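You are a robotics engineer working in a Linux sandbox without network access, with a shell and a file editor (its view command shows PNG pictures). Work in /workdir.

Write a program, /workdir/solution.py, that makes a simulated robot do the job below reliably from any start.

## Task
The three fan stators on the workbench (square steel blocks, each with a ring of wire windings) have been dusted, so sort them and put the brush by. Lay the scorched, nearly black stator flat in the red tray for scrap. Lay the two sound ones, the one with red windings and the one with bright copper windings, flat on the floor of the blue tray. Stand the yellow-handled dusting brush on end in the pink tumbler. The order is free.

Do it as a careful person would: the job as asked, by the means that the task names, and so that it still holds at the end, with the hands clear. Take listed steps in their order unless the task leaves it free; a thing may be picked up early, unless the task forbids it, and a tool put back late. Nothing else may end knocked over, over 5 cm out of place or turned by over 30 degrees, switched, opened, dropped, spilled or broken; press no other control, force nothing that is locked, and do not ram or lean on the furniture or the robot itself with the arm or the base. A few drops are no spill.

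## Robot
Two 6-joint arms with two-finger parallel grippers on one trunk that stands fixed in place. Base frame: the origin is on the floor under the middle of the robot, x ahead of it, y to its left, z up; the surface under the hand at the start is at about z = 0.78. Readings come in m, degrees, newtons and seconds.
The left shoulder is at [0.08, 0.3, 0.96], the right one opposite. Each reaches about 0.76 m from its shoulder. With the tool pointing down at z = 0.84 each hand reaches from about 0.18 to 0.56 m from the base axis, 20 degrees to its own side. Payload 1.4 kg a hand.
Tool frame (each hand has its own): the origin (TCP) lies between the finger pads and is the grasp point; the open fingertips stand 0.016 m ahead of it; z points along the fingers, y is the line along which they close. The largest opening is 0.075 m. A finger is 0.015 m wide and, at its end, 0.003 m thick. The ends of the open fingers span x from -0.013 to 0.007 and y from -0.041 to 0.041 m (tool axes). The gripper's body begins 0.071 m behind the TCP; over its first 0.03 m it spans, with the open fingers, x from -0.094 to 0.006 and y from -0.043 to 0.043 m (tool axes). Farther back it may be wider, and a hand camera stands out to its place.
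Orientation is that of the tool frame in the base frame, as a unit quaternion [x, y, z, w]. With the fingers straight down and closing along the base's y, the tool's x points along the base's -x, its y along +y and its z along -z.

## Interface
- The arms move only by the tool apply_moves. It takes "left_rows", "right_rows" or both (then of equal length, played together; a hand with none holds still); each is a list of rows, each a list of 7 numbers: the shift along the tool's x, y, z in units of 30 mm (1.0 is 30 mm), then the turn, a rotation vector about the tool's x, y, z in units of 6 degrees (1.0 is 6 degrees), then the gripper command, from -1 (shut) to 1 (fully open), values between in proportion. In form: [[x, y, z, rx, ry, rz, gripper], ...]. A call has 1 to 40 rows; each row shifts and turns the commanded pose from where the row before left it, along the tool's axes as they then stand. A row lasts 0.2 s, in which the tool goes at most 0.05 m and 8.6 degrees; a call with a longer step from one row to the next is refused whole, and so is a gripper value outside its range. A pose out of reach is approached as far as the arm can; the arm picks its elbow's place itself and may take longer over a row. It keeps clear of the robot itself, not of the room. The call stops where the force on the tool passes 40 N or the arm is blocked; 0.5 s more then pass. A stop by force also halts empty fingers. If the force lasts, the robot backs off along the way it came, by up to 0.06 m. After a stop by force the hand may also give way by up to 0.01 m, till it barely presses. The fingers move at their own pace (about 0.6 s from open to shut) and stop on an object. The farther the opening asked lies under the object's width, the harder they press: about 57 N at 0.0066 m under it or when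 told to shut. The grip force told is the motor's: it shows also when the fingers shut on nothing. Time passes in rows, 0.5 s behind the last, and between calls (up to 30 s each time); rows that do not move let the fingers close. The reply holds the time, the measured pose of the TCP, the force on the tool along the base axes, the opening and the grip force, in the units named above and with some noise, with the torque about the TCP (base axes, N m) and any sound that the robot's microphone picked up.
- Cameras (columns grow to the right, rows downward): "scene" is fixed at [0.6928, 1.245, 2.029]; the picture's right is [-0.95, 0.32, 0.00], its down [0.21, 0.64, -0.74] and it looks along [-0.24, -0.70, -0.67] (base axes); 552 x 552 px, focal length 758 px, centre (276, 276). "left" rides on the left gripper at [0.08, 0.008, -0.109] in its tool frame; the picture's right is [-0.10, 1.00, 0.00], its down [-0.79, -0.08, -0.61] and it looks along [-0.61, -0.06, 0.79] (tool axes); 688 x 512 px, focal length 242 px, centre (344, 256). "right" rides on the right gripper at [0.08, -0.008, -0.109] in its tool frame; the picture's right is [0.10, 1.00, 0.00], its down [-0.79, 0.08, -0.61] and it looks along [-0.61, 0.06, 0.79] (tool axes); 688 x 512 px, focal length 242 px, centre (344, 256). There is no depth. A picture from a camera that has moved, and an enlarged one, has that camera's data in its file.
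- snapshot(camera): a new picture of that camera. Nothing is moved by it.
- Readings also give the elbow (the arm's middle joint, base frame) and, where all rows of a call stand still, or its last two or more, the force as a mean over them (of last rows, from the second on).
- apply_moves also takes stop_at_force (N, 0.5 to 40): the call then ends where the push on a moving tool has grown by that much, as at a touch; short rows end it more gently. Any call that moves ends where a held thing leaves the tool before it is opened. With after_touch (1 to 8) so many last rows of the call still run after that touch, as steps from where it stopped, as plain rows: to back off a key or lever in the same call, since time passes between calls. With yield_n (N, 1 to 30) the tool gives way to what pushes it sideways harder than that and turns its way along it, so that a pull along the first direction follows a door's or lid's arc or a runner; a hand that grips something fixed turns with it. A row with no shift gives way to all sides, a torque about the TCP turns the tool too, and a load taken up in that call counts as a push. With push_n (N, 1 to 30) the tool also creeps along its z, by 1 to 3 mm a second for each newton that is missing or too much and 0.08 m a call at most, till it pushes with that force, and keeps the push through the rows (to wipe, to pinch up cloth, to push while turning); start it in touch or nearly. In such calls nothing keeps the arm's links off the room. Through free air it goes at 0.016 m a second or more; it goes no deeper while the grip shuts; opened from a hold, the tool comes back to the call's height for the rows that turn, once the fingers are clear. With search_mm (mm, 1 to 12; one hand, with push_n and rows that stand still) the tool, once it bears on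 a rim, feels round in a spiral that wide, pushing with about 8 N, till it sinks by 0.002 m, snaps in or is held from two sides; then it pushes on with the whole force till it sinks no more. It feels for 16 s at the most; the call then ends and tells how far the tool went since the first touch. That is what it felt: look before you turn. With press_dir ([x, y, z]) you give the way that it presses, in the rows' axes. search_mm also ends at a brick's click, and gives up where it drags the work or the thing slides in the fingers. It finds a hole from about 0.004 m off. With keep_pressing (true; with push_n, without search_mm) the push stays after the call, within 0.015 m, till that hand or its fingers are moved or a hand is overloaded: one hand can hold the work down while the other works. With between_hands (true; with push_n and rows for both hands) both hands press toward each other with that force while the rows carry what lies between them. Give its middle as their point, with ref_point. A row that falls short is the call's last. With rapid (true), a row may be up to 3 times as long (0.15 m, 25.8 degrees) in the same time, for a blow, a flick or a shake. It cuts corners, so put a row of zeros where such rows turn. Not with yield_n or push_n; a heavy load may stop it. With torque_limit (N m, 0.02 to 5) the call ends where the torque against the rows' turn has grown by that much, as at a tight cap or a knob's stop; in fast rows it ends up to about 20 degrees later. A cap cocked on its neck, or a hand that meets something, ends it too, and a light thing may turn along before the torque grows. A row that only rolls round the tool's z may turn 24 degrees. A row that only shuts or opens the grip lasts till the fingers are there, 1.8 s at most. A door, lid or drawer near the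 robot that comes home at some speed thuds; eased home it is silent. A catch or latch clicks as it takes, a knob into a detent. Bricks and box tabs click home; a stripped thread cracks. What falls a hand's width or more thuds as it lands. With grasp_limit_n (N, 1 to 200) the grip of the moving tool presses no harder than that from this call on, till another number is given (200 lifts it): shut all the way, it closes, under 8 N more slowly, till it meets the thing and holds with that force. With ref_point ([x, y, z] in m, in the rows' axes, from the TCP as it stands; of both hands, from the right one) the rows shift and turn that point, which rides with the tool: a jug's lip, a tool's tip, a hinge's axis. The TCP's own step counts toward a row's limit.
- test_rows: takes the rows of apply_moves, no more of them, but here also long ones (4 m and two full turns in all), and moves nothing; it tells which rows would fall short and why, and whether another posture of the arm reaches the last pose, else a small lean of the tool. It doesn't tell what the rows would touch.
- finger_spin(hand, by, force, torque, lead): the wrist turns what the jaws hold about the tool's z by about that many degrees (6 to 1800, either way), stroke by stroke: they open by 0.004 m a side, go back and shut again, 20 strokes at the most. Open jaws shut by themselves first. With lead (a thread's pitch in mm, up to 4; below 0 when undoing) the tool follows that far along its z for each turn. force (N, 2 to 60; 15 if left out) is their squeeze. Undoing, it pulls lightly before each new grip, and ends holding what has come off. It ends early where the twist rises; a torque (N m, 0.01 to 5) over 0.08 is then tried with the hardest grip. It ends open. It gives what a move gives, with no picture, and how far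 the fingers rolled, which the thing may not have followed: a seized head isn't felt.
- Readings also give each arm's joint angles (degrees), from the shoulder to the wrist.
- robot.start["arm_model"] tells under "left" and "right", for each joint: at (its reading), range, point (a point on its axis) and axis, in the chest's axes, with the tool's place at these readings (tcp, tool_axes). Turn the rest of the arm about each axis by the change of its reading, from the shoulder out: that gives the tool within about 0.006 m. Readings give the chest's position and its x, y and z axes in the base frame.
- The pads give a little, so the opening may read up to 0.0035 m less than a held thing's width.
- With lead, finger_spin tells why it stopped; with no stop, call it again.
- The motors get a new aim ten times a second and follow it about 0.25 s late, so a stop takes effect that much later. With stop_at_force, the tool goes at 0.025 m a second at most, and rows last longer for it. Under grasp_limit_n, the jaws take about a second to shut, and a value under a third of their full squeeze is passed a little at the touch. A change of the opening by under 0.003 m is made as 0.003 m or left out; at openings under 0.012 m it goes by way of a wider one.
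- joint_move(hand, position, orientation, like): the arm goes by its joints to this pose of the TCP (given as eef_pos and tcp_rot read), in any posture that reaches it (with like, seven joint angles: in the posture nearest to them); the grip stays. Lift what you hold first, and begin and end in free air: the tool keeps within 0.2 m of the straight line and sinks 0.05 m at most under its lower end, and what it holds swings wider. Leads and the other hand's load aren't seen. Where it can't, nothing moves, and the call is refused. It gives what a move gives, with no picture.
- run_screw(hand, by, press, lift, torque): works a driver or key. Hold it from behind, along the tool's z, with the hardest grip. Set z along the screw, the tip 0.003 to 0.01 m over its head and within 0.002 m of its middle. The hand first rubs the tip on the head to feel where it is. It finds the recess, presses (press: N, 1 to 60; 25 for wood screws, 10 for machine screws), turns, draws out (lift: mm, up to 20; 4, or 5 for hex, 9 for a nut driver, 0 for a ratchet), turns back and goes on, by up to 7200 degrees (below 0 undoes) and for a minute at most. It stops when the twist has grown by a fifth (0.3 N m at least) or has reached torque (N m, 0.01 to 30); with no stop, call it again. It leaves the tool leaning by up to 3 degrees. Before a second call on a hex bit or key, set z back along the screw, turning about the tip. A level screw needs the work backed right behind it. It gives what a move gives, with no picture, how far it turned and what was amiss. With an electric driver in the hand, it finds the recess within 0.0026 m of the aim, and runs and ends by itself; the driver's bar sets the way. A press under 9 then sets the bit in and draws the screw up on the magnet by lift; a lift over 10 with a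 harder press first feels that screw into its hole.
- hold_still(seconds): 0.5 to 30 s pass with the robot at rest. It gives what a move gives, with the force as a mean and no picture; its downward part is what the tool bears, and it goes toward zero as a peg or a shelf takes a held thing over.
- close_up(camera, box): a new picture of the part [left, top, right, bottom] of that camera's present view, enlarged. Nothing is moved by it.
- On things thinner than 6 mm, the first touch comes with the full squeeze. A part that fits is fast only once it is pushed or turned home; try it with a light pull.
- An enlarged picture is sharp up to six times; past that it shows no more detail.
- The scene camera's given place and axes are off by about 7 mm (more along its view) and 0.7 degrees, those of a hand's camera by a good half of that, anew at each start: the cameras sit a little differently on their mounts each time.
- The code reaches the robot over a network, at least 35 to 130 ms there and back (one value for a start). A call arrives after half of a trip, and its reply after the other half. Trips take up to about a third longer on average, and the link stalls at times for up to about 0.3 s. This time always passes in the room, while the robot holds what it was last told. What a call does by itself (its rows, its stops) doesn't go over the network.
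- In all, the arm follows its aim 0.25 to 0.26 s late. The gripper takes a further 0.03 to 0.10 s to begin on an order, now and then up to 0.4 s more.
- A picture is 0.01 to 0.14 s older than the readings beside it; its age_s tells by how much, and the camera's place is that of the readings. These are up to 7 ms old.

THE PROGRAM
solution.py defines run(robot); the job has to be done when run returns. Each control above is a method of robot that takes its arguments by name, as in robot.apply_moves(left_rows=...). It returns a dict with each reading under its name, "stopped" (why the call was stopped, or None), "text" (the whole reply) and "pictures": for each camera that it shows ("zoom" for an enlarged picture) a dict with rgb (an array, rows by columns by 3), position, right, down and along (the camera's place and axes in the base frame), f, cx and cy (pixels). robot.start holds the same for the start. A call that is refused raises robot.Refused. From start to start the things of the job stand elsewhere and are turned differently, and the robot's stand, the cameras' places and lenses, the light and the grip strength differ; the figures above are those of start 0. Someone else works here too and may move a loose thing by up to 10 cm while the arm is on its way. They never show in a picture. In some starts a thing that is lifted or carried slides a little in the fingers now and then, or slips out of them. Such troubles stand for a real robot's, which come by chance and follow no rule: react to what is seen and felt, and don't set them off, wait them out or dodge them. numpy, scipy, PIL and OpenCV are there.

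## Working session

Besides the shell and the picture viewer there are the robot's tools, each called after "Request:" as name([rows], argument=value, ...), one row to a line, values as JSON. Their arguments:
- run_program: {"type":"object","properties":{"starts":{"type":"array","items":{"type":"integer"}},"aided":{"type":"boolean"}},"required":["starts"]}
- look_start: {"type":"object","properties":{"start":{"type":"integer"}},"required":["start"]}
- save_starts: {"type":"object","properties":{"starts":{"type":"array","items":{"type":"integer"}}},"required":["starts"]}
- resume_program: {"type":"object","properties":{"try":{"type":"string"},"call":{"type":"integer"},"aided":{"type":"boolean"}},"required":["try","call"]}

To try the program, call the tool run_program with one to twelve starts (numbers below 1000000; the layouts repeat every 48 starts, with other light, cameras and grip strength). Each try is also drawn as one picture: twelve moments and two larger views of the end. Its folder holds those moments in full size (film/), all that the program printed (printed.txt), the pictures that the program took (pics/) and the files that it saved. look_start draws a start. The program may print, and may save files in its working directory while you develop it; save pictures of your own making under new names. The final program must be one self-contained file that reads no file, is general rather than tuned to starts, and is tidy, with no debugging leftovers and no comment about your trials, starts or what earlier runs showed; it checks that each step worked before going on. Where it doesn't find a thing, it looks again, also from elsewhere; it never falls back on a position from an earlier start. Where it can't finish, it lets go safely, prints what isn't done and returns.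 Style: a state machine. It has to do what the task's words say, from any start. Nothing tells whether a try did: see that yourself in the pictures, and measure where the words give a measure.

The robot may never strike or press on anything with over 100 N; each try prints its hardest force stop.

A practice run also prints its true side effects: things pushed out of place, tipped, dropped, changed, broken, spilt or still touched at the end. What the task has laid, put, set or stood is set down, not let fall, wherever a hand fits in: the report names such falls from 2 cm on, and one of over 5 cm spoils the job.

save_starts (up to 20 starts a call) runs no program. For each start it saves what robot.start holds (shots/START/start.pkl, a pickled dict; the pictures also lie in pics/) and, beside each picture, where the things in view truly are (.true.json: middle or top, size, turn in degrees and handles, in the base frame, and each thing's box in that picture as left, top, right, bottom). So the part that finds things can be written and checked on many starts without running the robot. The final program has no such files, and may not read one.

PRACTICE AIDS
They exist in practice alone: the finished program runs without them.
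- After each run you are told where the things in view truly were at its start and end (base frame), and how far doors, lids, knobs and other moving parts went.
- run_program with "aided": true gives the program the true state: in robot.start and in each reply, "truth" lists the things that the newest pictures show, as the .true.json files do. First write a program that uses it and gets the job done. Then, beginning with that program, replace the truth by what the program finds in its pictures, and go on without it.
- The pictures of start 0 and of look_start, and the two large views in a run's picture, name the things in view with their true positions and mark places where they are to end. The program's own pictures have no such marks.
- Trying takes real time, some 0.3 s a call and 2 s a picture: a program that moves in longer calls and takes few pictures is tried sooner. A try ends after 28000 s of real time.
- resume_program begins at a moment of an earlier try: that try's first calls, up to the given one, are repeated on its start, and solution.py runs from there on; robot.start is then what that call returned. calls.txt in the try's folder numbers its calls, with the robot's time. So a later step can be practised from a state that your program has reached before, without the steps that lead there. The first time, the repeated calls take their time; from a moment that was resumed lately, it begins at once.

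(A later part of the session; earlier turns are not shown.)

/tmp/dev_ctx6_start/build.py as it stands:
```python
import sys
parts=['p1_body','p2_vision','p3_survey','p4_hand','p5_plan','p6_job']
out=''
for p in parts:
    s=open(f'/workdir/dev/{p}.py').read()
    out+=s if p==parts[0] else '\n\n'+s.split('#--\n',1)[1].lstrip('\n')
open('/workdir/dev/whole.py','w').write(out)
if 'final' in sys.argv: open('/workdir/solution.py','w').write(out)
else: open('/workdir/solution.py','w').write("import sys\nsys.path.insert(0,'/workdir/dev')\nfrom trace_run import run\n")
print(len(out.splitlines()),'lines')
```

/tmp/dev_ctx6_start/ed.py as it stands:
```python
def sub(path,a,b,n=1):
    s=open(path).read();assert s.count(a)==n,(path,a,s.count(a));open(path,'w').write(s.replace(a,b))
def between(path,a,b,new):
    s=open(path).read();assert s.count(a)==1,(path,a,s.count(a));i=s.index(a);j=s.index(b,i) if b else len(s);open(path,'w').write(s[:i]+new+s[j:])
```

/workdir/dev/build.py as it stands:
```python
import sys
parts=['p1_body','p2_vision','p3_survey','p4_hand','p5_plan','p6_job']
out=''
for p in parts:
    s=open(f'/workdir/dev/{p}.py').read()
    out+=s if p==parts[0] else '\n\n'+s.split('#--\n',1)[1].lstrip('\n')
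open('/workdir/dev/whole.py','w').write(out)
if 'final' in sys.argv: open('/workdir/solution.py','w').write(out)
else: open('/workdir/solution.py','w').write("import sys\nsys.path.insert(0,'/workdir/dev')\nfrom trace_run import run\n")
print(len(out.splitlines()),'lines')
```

```bash
cd /workdir/dev; cp ../solution.py probe_last.py.txt; python3 build.py final; cmp ../solution.py final_v1.py.txt && echo same; wc -l ../solution.py p*.py; cat probe_last.py.txt
```

```text
1942 lines
same
  1942 ../solution.py
   378 p1_body.py
   406 p2_vision.py
   238 p3_survey.py
   254 p4_hand.py
   232 p5_plan.py
   438 p6_job.py
    28 probe1.py
    14 probe2.py
    14 probe3.py
  3944 total
import sys
sys.path.insert(0,'/workdir/dev')
import ed
from PIL import Image
def run(robot):
    r=robot.hold_still(seconds=0.5)
    s=robot.close_up(camera='scene',box=[300,200,480,380])
    Image.fromarray(s['pictures']['zoom']['rgb']).save('look.png')
    print({k:r[k] for k in('left_eef_pos','left_tcp_rot','left_force')})
    print([(t['name'],t['centre'],t.get('yaw'),t.get('tilt')) for t in s.get('truth',[]) if 'brush' in t['name'] or 'tumbler' in t['name']])
```

```bash
cd /workdir/dev; cat p1_body.py
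```

```text
"""Sort three fan stators into two trays and stand the dusting brush in the tumbler."""
from collections import Counter
from contextlib import suppress
from dataclasses import dataclass, replace
from enum import Enum, auto
from itertools import product

import cv2
import numpy as np
from scipy.optimize import linear_sum_assignment
from scipy.spatial.transform import Rotation, Slerp

UP = np.array([0.0, 0.0, 1.0])
BENCH = 0.78
FULL_GAP = 0.075

# Outer sizes of the things of the job, along their own axes.
SIZES = {
    "scorched stator": (0.062, 0.062, 0.044),
    "red stator": (0.060, 0.060, 0.038),
    "copper stator": (0.062, 0.062, 0.047),
    "brush": (0.161, 0.031, 0.010),
    "tumbler": (0.065, 0.065, 0.098),
    "red tray": (0.140, 0.140, 0.050),
    "blue tray": (0.200, 0.140, 0.028),
}
GOALS = {
    "scorched stator": "red tray",
    "red stator": "blue tray",
    "copper stator": "blue tray",
    "brush": "tumbler",
}
STATORS = [name for name in GOALS if name.endswith("stator")]
TRAY_WALL = 0.004
TRAY_FLOOR = 0.003
TUMBLER_FLOOR = 0.007

# The plate of the trunk that bears the arms.
PLATE_MIDDLE = np.array([0.041, 0.0, 0.825])
PLATE_HALF = np.array([0.121, 0.4335, 0.030])
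FEET_BERTH = 0.022  # the robot lets its hands come no nearer to the arms' feet


# ---------------------------------------------------------------- geometry

def dot(a, b):
    return np.einsum("...i,...i->...", a, b)


def norm(v):
    return np.sqrt(dot(v, v))


def unit(v):
    return v / norm(v)[..., None]


def turn(rotvec):
    """Rotation matrices of rotation vectors (radians)."""
    rotvec = np.asarray(rotvec, float)
    matrices = Rotation.from_rotvec(rotvec.reshape(-1, 3)).as_matrix()
    return matrices.reshape(rotvec.shape + (3,))


def about(axis, degrees):
    """Rotation matrices about the x (0), y (1) or z (2) axis."""
    return turn(np.radians(degrees)[..., None] * np.eye(3)[axis])


def grid(*ranges):
    """Every combination of the given values, as one flat array for each range."""
    return [a.ravel() for a in np.meshgrid(*ranges, indexing="ij")]


def ramp(value, off, on):
    """0 at off, 1 at on, and no farther."""
    return np.clip((value - off) / (on - off), 0, 1)


def circle(count, radius=1.0, z=0.0):
    angles = np.arange(count) * 2 * np.pi / count
    return np.stack([radius * np.cos(angles), radius * np.sin(angles), 0 * angles + z], axis=-1)


def frame(x, y, z):
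    """The corners of a level rectangle, the first one twice."""
    return np.array([(x, y, z), (-x, y, z), (-x, -y, z), (x, -y, z), (x, y, z)])


def box_distance(points, half):
    beyond = [np.abs(points[..., i]) - size for i, size in enumerate(half)]
    outside = np.sqrt(sum(np.maximum(gap, 0) ** 2 for gap in beyond))
    return outside + np.minimum(np.maximum.reduce(beyond), 0)


@dataclass
class Pose:
    """A place p and a rotation matrix R, or arrays of them."""
    p: np.ndarray
    R: np.ndarray

    def __matmul__(self, other):
        return Pose(self.p + dot(self.R, other.p[..., None, :]), self.R @ other.R)

    def __getitem__(self, index):
        return Pose(self.p[index], self.R[index])

    @classmethod
    def turned(cls, R):
        return cls(np.zeros(R.shape[:-1]), R)

    def flat(self):
        return Pose(self.p.reshape(-1, 3), self.R.reshape(-1, 3, 3))

    def inverse(self):
        back = np.swapaxes(self.R, -1, -2)
        return Pose(-dot(back, self.p[..., None, :]), back)

    def shifted(self, shift):
        p = self.p + shift
        return Pose(p, np.broadcast_to(self.R, p.shape + (3,)))

    def to_world(self, points):
        return self.p[..., None, :] + points @ np.swapaxes(self.R, -1, -2)

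    def to_local(self, points):
        return (points - self.p) @ self.R


ORIGIN = Pose.turned(np.eye(3))


def moved(pose, changes):
    """The pose shifted (m) and turned (radians) along the base's axes."""
    return Pose(pose.p + changes[..., :3], turn(changes[..., 3:]) @ pose.R)


def change_between(start, end):
    """The shift and turn by which one pose is moved to another."""
    return np.concatenate([end.p - start.p, Rotation.from_matrix(end.R @ start.R.T).as_rotvec()])


def within(change, metres, degrees):
    return norm(change[:3]) < metres and norm(change[3:]) < np.radians(degrees)


def maximise(worth, start, spread, rounds, count=100):
    """Evolution strategy: the best of some rounds of trials spread about a start."""
    rng = np.random.default_rng(0)
    mean, shape = np.array(start, float), np.diag(spread)
    best, best_worth = mean, -np.inf
    for _ in range(rounds):
        trials = mean + rng.normal(size=(count, len(shape))) @ shape
        trials[0], trials[1] = best, mean
        values = worth(trials)
        elite = trials[np.argsort(-values)[:count // 7]]
        best, best_worth = elite[0], values.max()
        shape = (elite - 0.5 * (mean + elite.mean(axis=0))) / np.sqrt(len(elite))
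        mean = elite.mean(axis=0)
    return best, best_worth


def tool_axes(heading, lean):
    """Fingers down, then leaning away from the camera towards the heading (degrees)."""
    return about(2, heading) @ about(1, 180.0 - np.asarray(lean))


@dataclass
class Thing:
    name: str
    pose: Pose

    @property
    def kind(self):
        return self.name.split()[-1]

    @property
    def half(self):
        return np.array(SIZES[self.name]) / 2

    def distance(self, points):
        """Signed distance of points from the thing; a tray counts by its walls only."""
        local, half = self.pose.to_local(points), self.half
        if self.kind == "tumbler":
            flat = np.stack([norm(local[..., :2]), local[..., 2]], axis=-1)
            return box_distance(flat, half[1:])
        if self.kind == "tray":
            wall = box_distance(local[..., :2], half[:2] - TRAY_WALL / 2)
            return box_distance(np.stack([wall, local[..., 2]], axis=-1), [TRAY_WALL / 2, half[2]])
        return box_distance(local, half - 0.004) - 0.004

    def balls(self):
        """Balls (x, y, z, radius) in the thing's own frame that stand for its outside."""
        if self.kind == "brush":
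            x = np.linspace(-0.0755, 0.0755, 9)
            return np.stack([x, 0 * x, 0 * x, 0 * x + 0.005], axis=-1)
        side, ring = self.half[0] - 0.009, self.half[2] - 0.009
        centres = [frame(side, side, 0)[:4], circle(8, side, ring), circle(8, side, -ring)]
        return np.insert(np.concatenate(centres), 3, 0.009, axis=1)

    @property
    def bottom(self):
        """The height of its lowest point."""
        return lowest(carried(self.pose, self.balls())) if self.name in GOALS else (
            self.pose.p[..., 2] - self.half[2])

    @property
    def is_flat(self):
        return abs(self.pose.R[2, 2]) > 0.99

    @property
    def on_edge(self):
        return abs(self.pose.R[2, 2]) < 0.35

    @property
    def foot(self):
        """The middle of a stator's lower face or a standing brush's lower end; else its middle."""
        axis = 0 if self.kind == "brush" else 2
        return self.pose.p - self.pose.R[:, axis] * np.round(self.pose.R[2, axis]) * self.half[axis]

    def resting(self, floor, way=UP):
        """The thing slid along a way till it touches a floor."""
        shift = np.multiply.outer(floor - self.bottom, way / way[2])
        return Thing(self.name, self.pose.shifted(shift))

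    def holds(self, thing):
        """Whether this tray or tumbler has the thing in it as the job asks."""
        if self.kind == "tumbler":
            return abs(thing.pose.R[2, 0]) > 0.8 and self.distance(thing.foot) < 0.003
        inside = box_distance(self.pose.to_local(thing.pose.p), self.half[:2] - 0.028) < 0
        return inside and thing.is_flat

    def spun(self, degrees, axis=UP):
        return Thing(self.name, Pose(self.pose.p, turn(np.radians(degrees) * axis) @ self.pose.R))


def floor_at(points, things):
    """The height of the bench, or of a tray's floor, under points."""
    in_trays = [box_distance(thing.pose.to_local(points), thing.half[:2]) < 0
                for thing in things if thing.kind == "tray"]
    return BENCH + TRAY_FLOOR * np.any(in_trays, axis=0)


# ---------------------------------------------------------------- the robot's body

class Arm:
    """Closed-form kinematics and a ball model of one arm.

    Joints: swing, shoulder, elbow, wrist pitch, wrist yaw, roll (radians).
    """
    UPPER, FORE, WRIST, HAND = 0.264, 0.2522, 0.0741, 0.1662
    SHOULDER_OFFSET, TCP_OFFSET, CRANK = 0.02, 0.0441, 0.2402

    # One finger in the tool's axes: x, z and half of its thickness there.
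    FINGER = np.array([
        (-0.005, 0.0135, 0.002), (0.005, 0.0135, 0.002), (-0.011, 0, 0.004), (0.003, 0, 0.004),
        (-0.025, -0.02, 0.007), (0, -0.02, 0.007), (-0.045, -0.04, 0.01), (-0.024, -0.04, 0.01),
        (-0.003, -0.04, 0.01), (-0.082, -0.06, 0.013), (-0.045, -0.06, 0.013),
        (-0.006, -0.06, 0.013)])
    PALM = np.array([
        (-0.082, -0.031, -0.08, 0.013), (-0.082, 0.031, -0.08, 0.013), (-0.082, 0, -0.09, 0.02),
        (-0.006, -0.031, -0.08, 0.013), (-0.006, 0.031, -0.08, 0.013), (-0.006, 0, -0.08, 0.013),
        (-0.044, 0, -0.1, 0.033), (-0.044, 0, -0.14, 0.033), (-0.044, 0, -0.175, 0.035),
        (0.015, 0, -0.126, 0.01), (0.045, 0, -0.126, 0.012), (0.085, 0, -0.125, 0.019)])

    def __init__(self, side):
        self.side = side
        self.base = np.array([0.06, 0.3 * side, 0.96])
        self.low = np.radians([-148, -88, 34, -88, -88, -118])
        self.high = np.radians([148, 118, 175, 88, 88, 118])

    def solve(self, pose):
        """Joint angles for tool poses; out of reach, the elbow ends past its limit."""
        x, z = pose.R[..., 0], pose.R[..., 2]
        wrist = pose.p - self.HAND * z - self.TCP_OFFSET * x - self.base
        swing = np.arctan2(wrist[..., 1], wrist[..., 0])
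        out = np.stack([np.cos(swing), np.sin(swing), 0 * swing], axis=-1)
        slope = np.arctan2(dot(z, out), z[..., 2]) % (2 * np.pi)
        r = dot(wrist, out) - self.SHOULDER_OFFSET - self.WRIST * np.sin(slope)
        h = wrist[..., 2] - self.WRIST * np.cos(slope)
        cosine = (r * r + h * h - self.UPPER ** 2 - self.FORE ** 2) / (2 * self.UPPER * self.FORE)
        bend = np.arccos(np.clip(cosine, -1, 1))
        shoulder = np.arctan2(r, h) - np.arctan2(self.FORE * np.sin(bend),
                                                 self.UPPER + self.FORE * np.cos(bend))
        elbow = bend + self.CRANK
        yaw = np.arcsin(np.clip(dot(z, np.cross(UP, out)), -1, 1))
        unrolled = np.cos(slope)[..., None] * out - np.sin(slope)[..., None] * UP
        roll = np.arctan2(dot(x, np.cross(z, unrolled)), dot(x, unrolled))
        return np.stack([swing, shoulder, elbow, slope - shoulder - elbow, yaw, roll], axis=-1)

    def within_reach(self, poses):
        """The poses, drawn in where the arm would lock straight, out where the camera meets its foot."""
        step = 0.002 * unit((poses.p - self.base) * [1, 1, 0])
        for _ in range(40):
            camera = carried(poses, self.PALM[-1:])
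            cramped = feet_distance(camera[..., :3]) < camera[..., 3] + FEET_BERTH
            stretched = self.solve(poses)[..., 2:3] < np.radians(29)
            if not (cramped | stretched).any():
                break
            poses = poses.shifted(step * cramped - step * stretched)
        return poses

    def slack(self, q):
        """Degrees to the nearest joint limit; negative for postures that can't be had."""
        return np.degrees(np.minimum(q - self.low, self.high - q).min(axis=-1))

    def links(self, q):
        """The tool's pose, and balls (x, y, z, radius) along the arm."""
        swing, shoulder, elbow, pitch, yaw, roll = np.moveaxis(q, -1, 0)
        out = np.stack([np.cos(swing), np.sin(swing), 0 * swing], axis=-1)

        def sloping(angle):
            return np.sin(angle)[..., None] * out + np.cos(angle)[..., None] * UP

        slope = shoulder + elbow + pitch
        at_shoulder = self.base + self.SHOULDER_OFFSET * out
        at_elbow = at_shoulder + self.UPPER * sloping(shoulder)
        at_pitch = at_elbow + self.FORE * sloping(shoulder + elbow - self.CRANK)
        at_wrist = at_pitch + self.WRIST * sloping(slope)
        z = np.cos(yaw)[..., None] * sloping(slope) + np.sin(yaw)[..., None] * np.cross(UP, out)
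        unrolled = sloping(slope + np.pi / 2)
        x = np.cos(roll)[..., None] * unrolled + np.sin(roll)[..., None] * np.cross(z, unrolled)
        tool = Pose(at_wrist + self.HAND * z + self.TCP_OFFSET * x,
                    np.stack([x, np.cross(z, x), z], axis=-1))
        centres = [at_elbow + (at_pitch - at_elbow) * t for t in np.linspace(0, 1, 5)]
        centres += [0.3 * at_shoulder + 0.7 * at_elbow, at_wrist - 0.055 * unrolled]
        centres = np.stack(centres, axis=-2)
        return tool, np.concatenate([centres, np.full(centres.shape[:-1] + (1,), 0.048)], axis=-1)

    def hand_balls(self, gap):
        x, z, r = self.FINGER.T
        fingers = [np.stack([x, sign * (gap / 2 + r), z, r], axis=-1) for sign in (-1, 1)]
        return np.concatenate(fingers + [self.PALM])

    def balls(self, q, gap):
        """Balls in the base frame: fingers, palm, camera, forearm, one on the upper arm, wrist."""
        tool, links = self.links(q)
        return np.concatenate([carried(tool, self.hand_balls(gap)), links], axis=-2)


def carried(pose, balls):
    """Balls given in a moving frame, at that frame's poses."""
    centres = pose.to_world(balls[:, :3])
    radii = np.broadcast_to(balls[:, 3:], centres.shape[:-1] + (1,))
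    return np.concatenate([centres, radii], axis=-1)


def feet_distance(points):
    """Distance from the posts on which the arms stand."""
    return box_distance(np.abs(points - [0.06, 0, 0.93]) - [0, 0.3, 0], [0.045, 0.045, 0.07])


def trunk_distance(points):
    """Distance from the mast, the plate that bears the arms and their feet on it."""
    mast = norm(points[..., :2] - [-0.04, 0]) - 0.04
    plate = box_distance(points - PLATE_MIDDLE, PLATE_HALF)
    return np.minimum(np.minimum(mast, plate), feet_distance(points))


def lowest(balls):
    return (balls[..., 2] - balls[..., 3]).min(axis=-1)


def clearance(balls, things, berth=0.007):
    """The least room between sets of balls and the trunk or the things; the tumbler gets a berth."""
    points = balls[..., :3]
    room = np.minimum(trunk_distance(points), feet_distance(points) - FEET_BERTH)
    for thing in things:
        room = np.minimum(room, thing.distance(points) - berth * (thing.kind == "tumbler"))
    return (room - balls[..., 3]).min(axis=-1)


def sight_room(points, eye, balls):
    """How far the line from each point to the eye stays outside a set of balls."""
    rays = unit(eye - points)[..., None, :]
    offsets = balls[..., None, :, :3] - points[..., None, :]
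    nearest = np.maximum(dot(offsets, rays), 0)[..., None] * rays
    return (norm(offsets - nearest) - balls[..., None, :, 3]).min(axis=-1)
```

```bash
cd /workdir/dev; cat p5_plan.py
```

```text
from p4_hand import *
#--

# ---------------------------------------------------------------- planning

OPENINGS = {"stator": FULL_GAP, "brush": 0.052}
HOVER = 0.07
DETOUR_COST = 1.5
TIPPING_COST = 5.0


def copies(thing):
    """The turns about its own axes that leave a thing's shape the same."""
    spin, flip = grid([0.0, 90.0, 180.0, 270.0] if thing.kind == "stator" else [0.0], [0.0, 180.0])
    return Pose.turned(about(2, spin) @ about(0, flip))


def grips_for(thing):
    """Tool poses in the thing's frame, and what speaks against each."""
    if thing.kind == "stator":
        lean, offset = grid(np.arange(-50, 61, 5.0), [0.0, 0.016])
        places = np.stack([-np.sign(lean) * offset, 0 * lean, 0 * lean + 0.004], axis=-1)
        return Pose(places, tool_axes(0 * lean, lean)), (lean / 45) ** 2 + 0.7 * (offset > 0)
    heading, lean, along = grid([0.0, 180.0], np.arange(-25, 41, 5.0), [-0.042, 0.036])
    axes = tool_axes(heading, lean)
    tips = np.stack([along, 0 * along, 0.006 * np.abs(np.sin(np.radians(lean))) - 0.005], axis=-1)
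    return Pose(tips - 0.016 * axes[..., 2], axes), (lean / 45) ** 2 + 4.5 * (along < 0)


def hooks_for(stator):
    """Tool poses in a stator's frame with the shut fingertips in its bore, and their costs."""
    heading, lean = grid(np.arange(0, 90, 15.0), np.arange(20, 61, 5.0))
    axes = tool_axes(heading, lean)
    tips = about(2, heading) @ [-0.002, 0, stator.half[2] - 0.009]
    return Pose(tips - 0.016 * axes[..., 2], axes), 0.5 * (lean / 45) ** 2


@dataclass
class Site:
    """Poses in which a thing is taken up or set down, in a container or on the bench."""
    poses: Pose
    costs: np.ndarray
    container: Thing = None

    @property
    def in_tumbler(self):
        return bool(self.container) and self.container.kind == "tumbler"

    @property
    def rise(self):
        """How far over its pose a thing is clear of the container's walls."""
        return 2 * self.container.half[2] + 0.02 if self.container else HOVER


@dataclass
class Move:
    name: str
    hand: Hand
    pick: Pose
    grip: Pose
    site: Site
    cost: float
    action: str = "GRASP"  # or DRAG or TIP


class Planner:
    """Chooses hand, grip and place for one thing.

    A whim adds chance to the costs, so that what has failed is not simply repeated.
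    """

    def __init__(self, name, things, overview, whim, tight=False):
        self.name, self.things, self.overview, self.whim = name, things, overview, whim
        self.tight = tight  # whether next to no room will do
        self.others = [thing for thing in things.values() if thing.name != name]
        self.model = Thing(name, ORIGIN)
        self.grips, self.against = grips_for(self.model)

    def goal_site(self):
        container = self.things[GOALS[self.name]]
        if container.kind == "tumbler":
            spin, end, lean = grid(np.arange(0, 360, 10.0), [-90.0, 90.0], [-8.0, 0.0, 8.0])
            turns = about(2, spin) @ about(1, end + lean)
            out = self.model.half[0] - container.half[2] + TUMBLER_FLOOR + 0.005
            poses = Pose(container.pose.p - out * turns[..., 0] * np.sign(end)[:, None], turns)
            return Site(poses, 0.6 * (lean != 0), container)
        spare = container.half[:2] - 0.046
        x, y, spin = grid(np.linspace(-1, 1, 9) * spare[0], np.linspace(-1, 1, 5) * spare[1],
                          np.arange(0, 90, 15.0))
        height = 0 * x + TRAY_FLOOR - container.half[2] + self.model.half[2]
        poses = container.pose @ Pose(np.stack([x, y, height], axis=-1), about(2, spin))
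        room = clearance(carried(poses, self.model.balls()), self.others)
        costs = 3 * ramp(room, 0.03, 0) ** 2
        mates = [name for name in STATORS if name != self.name and GOALS[name] == container.name]
        if any(name not in self.things or not container.holds(self.things[name]) for name in mates):
            gaps = np.maximum(np.abs(x[:, None] - x), np.abs(y[:, None] - y)) - 2 * self.model.half[0]
            costs += 2 * (costs + 3 * ramp(gaps, 0.03, 0) ** 2).min(axis=1)  # room for the next one
        best = [i for i in np.argsort(costs)[:90] if room[i] > (0.004 if self.tight else 0.007)]
        return self.all_ways(poses[best], costs[best], container)

    def room_at(self, poses):
        """The room round the thing at poses on the bench or in its tray; none where these aren't bare."""
        balls = carried(poses, self.model.balls())
        ground = (balls[..., None, :3] * [1, 1, 0] + circle(4, 0.02, BENCH)).reshape(len(balls), -1, 3)
        bare = self.overview.sample("wood", self.overview.picture.project(ground), 5.0) > 0.6
        if self.name in self.things:
            itself = np.append(self.things[self.name].pose.p, norm(self.model.half) + 0.008)
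            bare |= sight_room(ground, self.overview.eye, itself[None]) < 0
        in_tray = floor_at(poses.p, self.others) > BENCH
        return np.where(bare.all(axis=1) | in_tray, clearance(balls, self.others), 0)

    def bench_site(self):
        """Bare places on the bench, to change the grip or the hand at."""
        span = 90 if self.model.kind == "stator" else 360
        x, y, spin = grid(np.arange(0.28, 0.57, 0.04), np.arange(-0.24, 0.25, 0.04), np.arange(0, span, 30.0))
        poses = Pose(np.stack([x, y, 0 * x + BENCH + self.model.half[2]], axis=-1), about(2, spin))
        room = self.room_at(poses)
        good = np.flatnonzero((room > 0.02) & (floor_at(poses.p, self.others) == BENCH))
        good = good[::len(good) // 150 + 1]
        return self.all_ways(poses[good], ramp(room[good], 0.05, 0.02))

    def all_ways(self, poses, costs, container=None):
        alike = copies(self.model)
        return Site((poses[:, None] @ alike).flat(), np.repeat(costs, len(alike.p)), container)

    def table(self, arm, site, grips, gap=None):
        """The cost of each grip at each pose of a site; infinite where the hand can't be there."""
        tools = site.poses[:, None] @ grips
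        low, high = arm.solve(tools), arm.solve(tools.shifted(site.rise * UP))
        slack = np.minimum(arm.slack(low), arm.slack(high))
        able = (slack > (0 if self.tight else 4)) & (tools.R[..., 2, 2] < (0.5 if site.in_tumbler else -0.3))
        balls = arm.balls(low[able], OPENINGS[self.model.kind] if gap is None else gap)
        bulky = np.ones(balls.shape[-2], bool)
        bulky[:2 * len(arm.FINGER)] = np.tile(arm.FINGER[:, 1] < -0.03, 2)
        height = lowest(balls[:, bulky]) - BENCH
        room = np.minimum(clearance(balls, self.others, 0.0 if self.tight else 0.007), height)
        elbow = np.degrees(np.minimum(low[able], high[able])[:, 2])
        slant = np.abs(tools.R[able][:, 2, 1])  # jaws that close up a slope flip a leaning stator
        cost = (1.5 * ramp(slack[able], 20, 0) ** 2 + 4 * ramp(elbow, 60, 38) ** 2
                + 3 * ramp(room, 0.025, 0) ** 2 + 0.5 * ramp(height, 0.04, 0.02) + 20 * slant ** 2)
        if site.in_tumbler:
            watched = site.container.pose.p + np.concatenate(
                [circle(4, 0.03, 0.05), np.outer([0.08, 0.11, 0.14], UP)])
            hidden = sight_room(watched, self.overview.eye, arm.balls(high[able], 0.025)) < 0.008
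            cost += 5 * hidden.mean(axis=-1)
        costs = np.full(able.shape, np.inf)
        costs[able] = np.where(room > (0 if self.tight else 0.005), cost, np.inf)
        return costs + site.costs[:, None]

    def start_site(self):
        return self.all_ways(self.things[self.name].pose[None], [0.0])

    def least(self, arm, site):
        """The least cost of each grip anywhere at a site."""
        return self.table(arm, site, self.grips).min(axis=0, initial=np.inf)

    def goal_is_full(self, hands):
        return not any(np.isfinite(self.least(hand.arm, self.goal_site())).any() for hand in hands)

    def with_onward(self, site, hands):
        """The site with the cost added of going on from each of its places to the goal."""
        goal, ways = self.goal_site(), len(copies(self.model).p)
        onward = np.min([self.table(hand.arm, site, self.grips) + self.against + self.least(hand.arm, goal)
                         for hand in hands], axis=(0, 2))
        return replace(site, costs=np.repeat(onward.reshape(-1, ways).min(axis=1), ways) + DETOUR_COST)

    def carrying(self, hands, site):
        """The cheapest move of each hand that carries the thing to a site."""
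        start = self.start_site()
        for hand in hands:
            costs = self.table(hand.arm, start, self.grips) + self.against + self.least(hand.arm, site)
            costs += self.whim(costs.shape)
            way, grip = np.unravel_index(costs.argmin(), costs.shape)
            yield Move(self.name, hand, start.poses[way], self.grips[grip], site, costs.min())

    def dragging(self, hands):
        """The cheapest move of each hand that draws a stator by its bore to where it can be gripped."""
        thing, start = self.things[self.name], self.start_site()
        lengths = np.arange(0.03, 0.13, 0.015)
        poses = thing.pose.shifted(np.multiply.outer(lengths, circle(24)).reshape(-1, 3))
        room = self.room_at(poses).reshape(len(lengths), -1)
        passable = np.minimum.accumulate(room > np.minimum(0.2 * lengths, 0.012)[:, None])
        free = (passable & (room > 0.012)).ravel()
        ends = self.all_ways(poses[free], ramp(room.ravel()[free], 0.04, 0.012))
        onward = self.with_onward(ends, hands).costs
        hooks, against = hooks_for(thing)
        shifts = ends.poses.p - thing.pose.p
        pulling = dot((ends.poses[:, None] @ hooks).R[..., 2], shifts[:, None]) < 0
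        for hand in hands if free.any() else ():
            first, last = self.table(hand.arm, start, hooks, 0.0), self.table(hand.arm, ends, hooks, 0.0)
            along = np.zeros((free.size,) + first.shape)
            along[free] = np.maximum(first, last.reshape((-1,) + first.shape))
            worst = np.maximum.accumulate(along.reshape(len(lengths), -1)).reshape(along.shape)[free]
            costs = worst.reshape(last.shape) + last + against + (onward + 8 * norm(shifts))[:, None]
            costs = np.where(pulling, costs, np.inf) + self.whim(costs.shape)
            end, hook = np.unravel_index(costs.argmin(), costs.shape)
            yield Move(self.name, hand, ends.poses[end].shifted(-shifts[end]), hooks[hook],
                       Site(ends.poses[end], None), costs.min(), "DRAG")

    def tipping(self, hands):
        """Moves that tip a stator on edge over: the fingertips set in behind its top and rise with it."""
        thing = self.things[self.name]
        top, ahead = thing.pose.p + thing.half[0] * UP, unit(thing.pose.R[:, 2] * [1, 1, 0])
        axes = tool_axes(*grid(np.arange(0, 360, 30.0), [0.0, 15.0, 30.0]))
        pokes = Pose(-0.016 * axes[..., 2], axes)
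        for hand, way, depth in product(hands, (ahead, -ahead), (0.02, 0.01)):
            room = self.room_at(thing.pose.shifted(np.outer(np.arange(0.01, 0.07, 0.01), way)))
            tips = top + np.outer([-thing.half[2] - 0.009, 0.024], way) + np.outer([-depth, 0.008], UP)
            stroke = Site(ORIGIN.shifted(tips), np.zeros(2))
            costs = self.table(hand.arm, stroke, pokes, 0.0).max(axis=0) + np.abs(axes[..., 0] @ way)
            costs += TIPPING_COST + 6 * (room <= 0).mean() - 50 * depth + self.whim(costs.shape)
            yield Move(self.name, hand, stroke.poses[0], pokes[costs.argmin()],
                       Site(stroke.poses[1], None), costs.min(), "TIP")

    def direct_moves(self, hands):
        return list(self.carrying(hands, self.goal_site()))

    def detours(self, hands):
        """Moves to a better place, from where the thing then goes to its goal."""
        thing, moves = self.things[self.name], []
        if not self.things[GOALS[self.name]].holds(thing):
            moves += self.carrying(hands, self.with_onward(self.bench_site(), hands))
        if thing.kind == "stator":
            moves += self.tipping(hands) if thing.on_edge else self.dragging(hands)
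        return moves

    def best_place(self, hand, site):
        """The pose at a site in which a hand best sets down what it holds, or None."""
        grip = hand.held.pose.inverse()
        way = norm(hand.arm.solve(site.poses @ grip) - hand.arm.solve(hand.stated))
        costs = self.table(hand.arm, site, grip[None])[:, 0] + 0.25 * way + self.whim(way.shape)
        return site.poses[costs.argmin()] if np.isfinite(costs).any() else None
```

```bash
cd /workdir/dev; cat p6_job.py
```

```text
from p5_plan import *
#--

# ---------------------------------------------------------------- the job

GRIP_WIDTHS = {"stator": (0.055, 0.0635), "brush": (0.008, 0.034)}
TOO_HIGH = {"stator": 0.009, "brush": 0.015}
MOST_TRIES = 8
MOST_AIMS = 5
MOST_STOPS = 15
MOST_SEARCHES = 2
GOOD_ENOUGH = 4.0
WORK_AREA = np.stack(grid(np.arange(0.25, 0.66, 0.08), np.arange(-0.4, 0.41, 0.1), [BENCH + 0.02]), axis=-1)
LOOKOUTS = [(0.48, 0.0), (0.42, -0.3), (0.42, 0.3), (0.12, -0.55), (0.12, 0.55)]


class State(Enum):
    START = auto()
    SURVEY = auto()
    SEARCH = auto()
    CHOOSE = auto()
    APPROACH = auto()
    DRAG = auto()
    TIP = auto()
    GRASP = auto()
    LIFT = auto()
    CARRY = auto()
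    AIM = auto()
    SET_DOWN = auto()
    AIM_BRUSH = auto()
    STAND_BRUSH = auto()
    RELEASE = auto()
    RECOVER = auto()
    GIVE_UP = auto()
    DONE = auto()


class Job:
    """The state machine. Each state is a method that gives the next state."""

    def __init__(self, robot):
        self.hands = [Hand(robot, "left"), Hand(robot, "right")]
        self.scene = Camera(robot, "scene", watched=self.hands)
        self.hand = self.hands[0]  # the one at work
        self.things = {}           # where each thing was last seen
        self.clues = {}            # where a missing thing was lost from view
        self.in_view = set()       # the things that the scene camera has shown where they are
        self.laid = set()          # the things that were set down gently at their goals
        self.tries, self.failures, self.searches = Counter(), Counter(), Counter()
        self.stops = self.aims = 0
        self.overview = self.move = self.place = None
        self.chance = np.random.default_rng(0)

    def run(self):
        state = State.START
        while state is not State.DONE:
            try:
                state = getattr(self, state.name.lower())()
            except Exception as reason:  # whatever went wrong, the hand must not be left as it is
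                print(f"Stopped in {state.name}: {reason!r}")
                self.stops += 1
                if state is State.GIVE_UP:
                    break
                state = State.RECOVER if self.stops <= MOST_STOPS else State.GIVE_UP
        undone = [f"the {name} is not in the {GOALS[name]}" for name in GOALS if not self.placed(name)]
        print("Not done: " + "; ".join(undone) if undone else "All done.")

    # ---- what is known

    def others(self, *names):
        return [thing for thing in self.things.values() if thing.name not in names]

    def placed(self, name):
        container = self.things.get(GOALS[name])
        return name in self.things and bool(container) and container.holds(self.things[name])

    def forget(self, name, clue):
        self.things.pop(name, None)
        self.in_view.discard(name)
        self.clues[name] = clue

    def planner(self, name, failures, tight):
        def whim(shape):
            return 0.6 * max(failures - 1, 0) * self.chance.random(shape)

        return Planner(name, self.things, self.overview, whim, tight)

    def holding(self):
        return bool(self.hand.held) and self.hand.gap > 0.005

    # ---- finding the things

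    def choose_parkings(self):
        """Keep the things in the scene camera's view; while one is missing, the whole work area."""
        points = [thing.pose.to_world(circle(8) * thing.half) for thing in self.others()]
        if len(self.things) < len(SIZES):
            points.append(WORK_AREA)
        for hand in self.hands:
            hand.choose_parking(np.concatenate(points), self.scene.pose.p)

    def start(self):
        self.choose_parkings()
        for self.hand in self.hands:
            if self.hand.pose.p[2] < BENCH + 0.17:
                self.hand.rise(0.09, 0.04)
            self.hand.park([], BENCH + 0.1)
        return State.SURVEY

    def survey(self):
        """Look with the scene camera, and again if the arms can be parked more out of its way."""
        for _ in range(3):
            for self.hand in self.hands:
                self.hand.park(self.others())
            self.scene.calibrate()
            survey = Survey(self.scene, self.things, self.clues)
            self.overview = survey.overview
            for name in self.in_view - set(survey.found):
                self.forget(name, self.things[name].pose.p)
            self.things.update(survey.found)
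            self.in_view = set(survey.found)
            self.choose_parkings()
            if all(hand.parked for hand in self.hands):
                break
        return State.SEARCH

    def search(self):
        """Look from above with the hands' cameras for what the scene camera has not shown."""
        missing = [name for name in SIZES if name not in self.things and self.searches[name] < MOST_SEARCHES]
        self.searches.update(missing)
        clues = [self.clues[name][:2] for name in missing if name in self.clues]
        for spot in clues + LOOKOUTS:
            if all(name in self.things for name in missing):
                break
            self.hand = self.hands[int(spot[1] < 0)]
            way = np.array(spot) - self.hand.arm.base[:2]
            heading = np.degrees(np.arctan2(way[1], way[0]))
            out = np.clip(norm(way) - 0.1, 0.22, 0.5)
            lean = np.clip(np.degrees(np.arctan2(norm(way) - out + 0.11, 0.3)) - 15, 10, 45)
            self.hand.travel(self.hand.outward(heading, out, 0.04, lean), self.others(), BENCH + 0.1)
            self.hand.camera.calibrate()
            for name, thing in Survey(self.hand.camera, self.things, self.clues).found.items():
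                twins = [other for other in self.others()
                         if other.kind == thing.kind and norm(other.pose.p - thing.pose.p) < 0.045]
                if not twins:
                    self.things.setdefault(name, thing)
            self.hand.park(self.others(), BENCH + 0.1)
        self.searches -= Counter(list(self.things))
        return State.CHOOSE

    def choose(self):
        """Take the easiest thing next; go by way of the bench where the direct move is poor."""
        open_names = [name for name in GOALS
                      if name in self.things and GOALS[name] in self.things
                      and self.tries[name] < MOST_TRIES
                      and not (self.placed(name) and (name in self.laid or name == "brush"))]

        options = []
        for tight in (False, True):
            planners = [self.planner(name, self.failures[name], tight) for name in open_names]
            options = [replace(move, cost=move.cost + 0.8 * self.failures[move.name])
                       for planner in planners for move in planner.direct_moves(self.hands)]
            if all(move.cost > GOOD_ENOUGH for move in options):
                options += [move for planner in planners for move in planner.detours(self.hands)]
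            options = [move for move in options if np.isfinite(move.cost)]
            if options:
                break
        if not options:  # what fills a tray that is still needed gets laid anew
            full = [GOALS[planner.name] for planner in planners if planner.goal_is_full(self.hands)]
            in_the_way = {name for name in self.laid if GOALS[name] in full}
            self.laid -= in_the_way
            return State.CHOOSE if in_the_way else State.DONE
        self.move = min(options, key=lambda move: move.cost + 1.5 * (move.name == "brush"))
        self.hand = self.move.hand
        self.tries[self.move.name] += 1
        self.failures[self.move.name] += 1  # till it has worked
        return State.APPROACH

    # ---- taking up

    def approach(self):
        """Come down over the thing in two steps, with a look after each."""
        hand, name = self.hand, self.move.name
        thing, grasp = self.things[name], self.move.pick @ self.move.grip
        hand.opening = OPENINGS[thing.kind]
        hand.travel(grasp.shifted(HOVER * UP), self.others())
        hand.camera.calibrate()
        near = 0.035 if thing.kind == "stator" else 0.025
        for height, tolerance, doubt, limit in ((HOVER, 0.006, Doubt(0.04, 0.008, 0.007, 3.0, 4.0), 0.035),
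                                                (near, 0.002, Doubt(0.012, 0.002, 0.002, 1.0, 1.5), 0.014)):
            if not hand.reach(grasp.shifted(height * UP), tolerance):
                return State.RECOVER
            seen, in_place = hand.sight(thing, self.others(name), doubt, limit)
            if not in_place:
                self.forget(name, thing.pose.p)
                if seen:
                    seen = levelled(seen, hand.pose.p)
                    self.things[name] = seen.resting(floor_at(seen.pose.p, self.others()))
                return State.RECOVER
        if not hand.settle(grasp.shifted(near * UP), 0.0015):
            return State.RECOVER
        return State[self.move.action]

    def drag(self):
        """Set the shut fingers into a stator's bore and draw it along."""
        hand, move = self.hand, self.move
        start, shift = move.pick @ move.grip, move.site.poses.p - move.pick.p
        hand.grip(0.0)
        if hand.touch_down(start, 0.008) < 0.01:
            self.forget(move.name, move.site.poses.p)
            if floor_at(move.pick.p, self.others()) > BENCH:  # pressed on, the tray would come along
                hand.trim[2] = -0.012
                hand.go(start)
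            hand.go(start.shifted(shift + 0.01 * unit(shift)), 0.008)  # the fingers lag and have play
        hand.rise(HOVER, 0.012)
        return State.SURVEY

    def tip(self):
        """Set the shut fingers behind the top of a stator on edge and push it over."""
        hand, move = self.hand, self.move
        hand.grip(0.0)
        if hand.reach(move.pick @ move.grip, 0.002, 0.008):
            self.forget(move.name, self.things[move.name].pose.p + move.site.poses.p - move.pick.p)
            hand.go(move.site.poses @ move.grip, 0.008)
        hand.rise(HOVER, 0.012)
        return State.SURVEY

    def grasp(self):
        hand, name = self.hand, self.move.name
        thing, grasp = self.things[name], self.move.pick @ self.move.grip
        hand.trim[2] = min(hand.trim[2], 0)
        if thing.kind == "stator":
            hand.go(grasp, 0.008)
            if hand.pose.p[2] < grasp.p[2] + 0.02:
                hand.settle(grasp, 0.002, rounds=3)
        else:
            hand.touch_down(grasp, 0.006)  # the fingertips rest on the bench
        if hand.pose.p[2] > grasp.p[2] + TOO_HIGH[thing.kind]:  # a finger has landed on something
            return State.RECOVER
        hand.grip(0.0)
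        narrowest, widest = GRIP_WIDTHS[thing.kind]
        if not narrowest < hand.gap < widest:
            hand.grip(OPENINGS[thing.kind])
            return State.RECOVER
        hand.held = Thing(name, self.move.grip.inverse())
        self.forget(name, thing.pose.p)
        self.laid.discard(name)
        self.aims = 0
        return State.LIFT

    def lift(self):
        """Raise the thing, but first draw it out if the trunk overhangs it."""
        hand, load = self.hand, self.hand.load
        shifts = np.multiply.outer(np.arange(0, 0.07, 0.01), circle(12)).reshape(-1, 3)
        balls = np.concatenate([hand.balls(), carried(load.pose, load.balls())])
        room = clearance(carried(ORIGIN.shifted(shifts), balls), self.others())
        headroom = clearance(carried(load.pose.shifted(shifts + 0.04 * UP), load.balls()), [])
        shift = shifts[((headroom > 0.008) & (room >= min(room[0], 0.005))).argmax()]
        start = (self.move.pick @ self.move.grip).shifted(shift)
        hand.trim[2] = 0.015 if load.kind == "stator" else 0.0
        if shift.any():
            hand.go(start.shifted(0.006 * UP), 0.008)
        in_tray = floor_at(load.pose.p, self.others()) > BENCH
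        hand.reach(start.shifted((HOVER if in_tray else 0.045) * UP), 0.008, 0.012)
        return State.CARRY

    # ---- setting down

    def carry(self):
        """Choose the place for the thing as it really sits in the hand, and go over it."""
        hand, move = self.hand, self.move
        if not self.holding():
            return State.RECOVER
        hand.look_at_load()
        self.aims += 1
        planner, self.place = self.planner(move.name, self.aims - 1, tight=True), None
        if self.aims <= MOST_AIMS:
            if move.site.container:
                move.site = planner.goal_site()
            self.place = planner.best_place(hand, move.site)
        if self.place is None:
            move.site = planner.bench_site()
            self.place = planner.best_place(hand, move.site)
        if self.place is None:
            back = Thing(move.name, move.pick @ move.grip @ hand.held.pose).resting(BENCH)
            self.place = back.pose
        over = self.tool_over(move.site.rise)
        if move.site.in_tumbler:
            hand.travel(hand.vantage(over.shifted(0.02 * UP), move.site.container), self.others())
            return State.AIM_BRUSH
        hand.travel(over, self.others())
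        return State.AIM

    def tool_over(self, height):
        """The tool's pose with its load at a height over its place."""
        return (self.place @ self.hand.held.pose.inverse()).shifted(height * UP)

    def container_stays(self):
        """Look with the scene camera whether the container is where it was; note it if not."""
        container = self.move.site.container
        view = container and self.scene.view(container, 0.08, [self.hand.load])
        if view is None:
            return True
        is_round = container.kind == "tumbler"
        guesses = [container.spun(spin) for spin in ([0.0] if is_round else np.arange(-45, 46, 15.0))]
        seen, match = fit(view, guesses, Doubt(0.11, 0.005, 0, 0, 4.0))
        change = change_between(container.pose, seen.pose)
        if within(change, 0.012, np.inf if is_round else 6.0) or match < SEEN[container.kind]:
            return True
        shift = seen.pose @ container.pose.inverse()
        for thing in self.others():
            if thing is container or thing.kind == "stator" and container.holds(thing):
                self.things[thing.name] = Thing(thing.name, shift @ thing.pose)
        return False

    def sight_container(self, doubt, limit):
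        """Put the hand's error right by its own camera's look at the container; tells if it could."""
        container = self.move.site.container
        blockers = self.others(container.name) + [self.hand.load]
        return self.hand.sight(container, blockers, doubt, limit)[1]

    def sight_load(self):
        """Learn how far the load's lower end is off; tells if the scene camera shows it.

        That camera can't tell depth, so the gripped part is taken to be as far away as believed.
        """
        hand, load = self.hand, self.hand.load
        view = self.scene.view(load, 0.02, self.others())
        if view is None:
            return False
        seen, match = fit(view, [load.spun(spin) for spin in (-5, 5)],
                          Doubt(0.03, 0.008, 0.0, 1.5, 10.0), view.picture.pose.R)
        if match < SEEN_IN_HAND[load.kind]:
            return False
        gripped = (seen.pose @ hand.held.pose.inverse()).p
        ray = unit(gripped - view.eye)
        hand.error[:3] += seen.foot - load.foot + ray * dot(hand.pose.p - gripped, ray)
        return True

    def aim(self):
        """Over the place, check the tray and the load, and line the one up with the other."""
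        hand, site = self.hand, self.move.site
        hand.settle(self.tool_over(site.rise), 0.006)
        for _ in range(3 if self.aims <= MOST_AIMS else 0):
            hand.look_at_load()
            if not self.container_stays():
                return State.CARRY
            sure = not site.container or self.sight_container(Doubt(0.036, 0.007, 0.007, 2.5, 4.0), 0.045)
            sure |= self.sight_load()
            off = change_between(hand.pose, self.tool_over(site.rise))
            if not (sure and within(off, 0.045, 20.0) and hand.reach(self.tool_over(site.rise), 0.003)):
                return State.CARRY
            if within(off, 0.012, 6.0):
                break
        return State.SET_DOWN

    def set_down(self):
        hand = self.hand
        hand.reach(self.tool_over(0.02), 0.004, 0.012)
        hand.go(self.tool_over(0.0), 0.006)
        hand.trim = np.minimum(hand.trim, 0) * np.eye(6)[2]  # the floor takes over the weight
        down = hand.touch_down(self.tool_over(0.0), 0.006) < 0.014
        if self.holding() and (down or self.aims > MOST_AIMS):
            return State.RELEASE
        return State.RECOVER

    def aim_brush(self):
        """Measure the tumbler from beside it, then line the brush up over its mouth."""
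        hand, rise = self.hand, self.move.site.rise
        if not (self.container_stays() and self.sight_container(Doubt(0.06, 0.015, 0.012, 3.0, 0.0), 0.06)):
            return State.CARRY
        hand.reach(self.tool_over(rise), 0.006)
        hand.look_at_load()
        self.sight_load()
        near = within(change_between(hand.pose, self.tool_over(rise)), 0.03, 12.0)
        if near and hand.reach(self.tool_over(rise), 0.003) and self.container_stays():
            return State.STAND_BRUSH
        return State.CARRY

    def stand_brush(self):
        """Lower it by steps, see that it goes freely, and go on till the tumbler's floor is felt."""
        hand = self.hand
        hand.trim[2] = min(hand.trim[2], 0)
        for height in (0.075, 0.04):
            hand.go(self.tool_over(height), 0.012)
            free = hand.pose.p[2] < self.tool_over(height + 0.018).p[2]
            if not (free and hand.settle(self.tool_over(height), 0.004, rounds=2) and self.container_stays()):
                return State.RECOVER
        down = hand.touch_down(self.tool_over(0.0), 0.008) < 0.025
        return State.RELEASE if down and self.holding() else State.RECOVER

    def release(self):
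        """Open, draw back, and see that the thing has stayed."""
        hand, site = self.hand, self.move.site
        thing = Thing(self.move.name, self.place)
        hand.trim[2] = 0.0  # no more pressing, or the fingers would sink when they open
        hand.go(hand.pose)
        hand.held = None
        self.forget(thing.name, thing.pose.p)
        self.failures[thing.name] = 0
        if site.container:
            self.laid.add(thing.name)
        hand.grip(FULL_GAP if site.container else OPENINGS[thing.kind])
        if site.in_tumbler:
            hand.rise(0.035, 0.008)
            hand.go(hand.pose.shifted(0.05 * (UP - hand.pose.R[:, 2])), 0.015)
        else:
            hand.rise(HOVER, 0.012)
            if hand.sight(thing, self.others(), Doubt(0.018, 0.005, 0.004, 2.0, 4.0), 0.025)[1]:
                self.things[thing.name] = thing
        return State.SURVEY

    def recover(self):
        """Rise clear; go on carrying what is still held, else look afresh."""
        hand = self.hand
        if self.holding():
            lack = BENCH + self.move.site.rise - hand.load.bottom
            hand.reach(hand.pose.shifted(max(0.02, lack) * UP), 0.008)
            return State.CARRY
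        if hand.held:
            self.clues[hand.held.name], hand.held = hand.pose.p, None
        if hand.pose.p[2] < BENCH + 0.16:
            hand.rise(0.06, 0.015)
        return State.SURVEY

    def give_up(self):
        """Lower what is held till it rests, let go and rise clear."""
        hand = self.hand
        if self.holding():
            with suppress(Stopped):
                hand.go(hand.pose.shifted((BENCH - hand.load.bottom) * UP), 0.008)
        with suppress(Stopped):
            hand.grip(FULL_GAP)
            hand.rise(HOVER, 0.015)
        return State.DONE


def run(robot):
    Job(robot).run()
```

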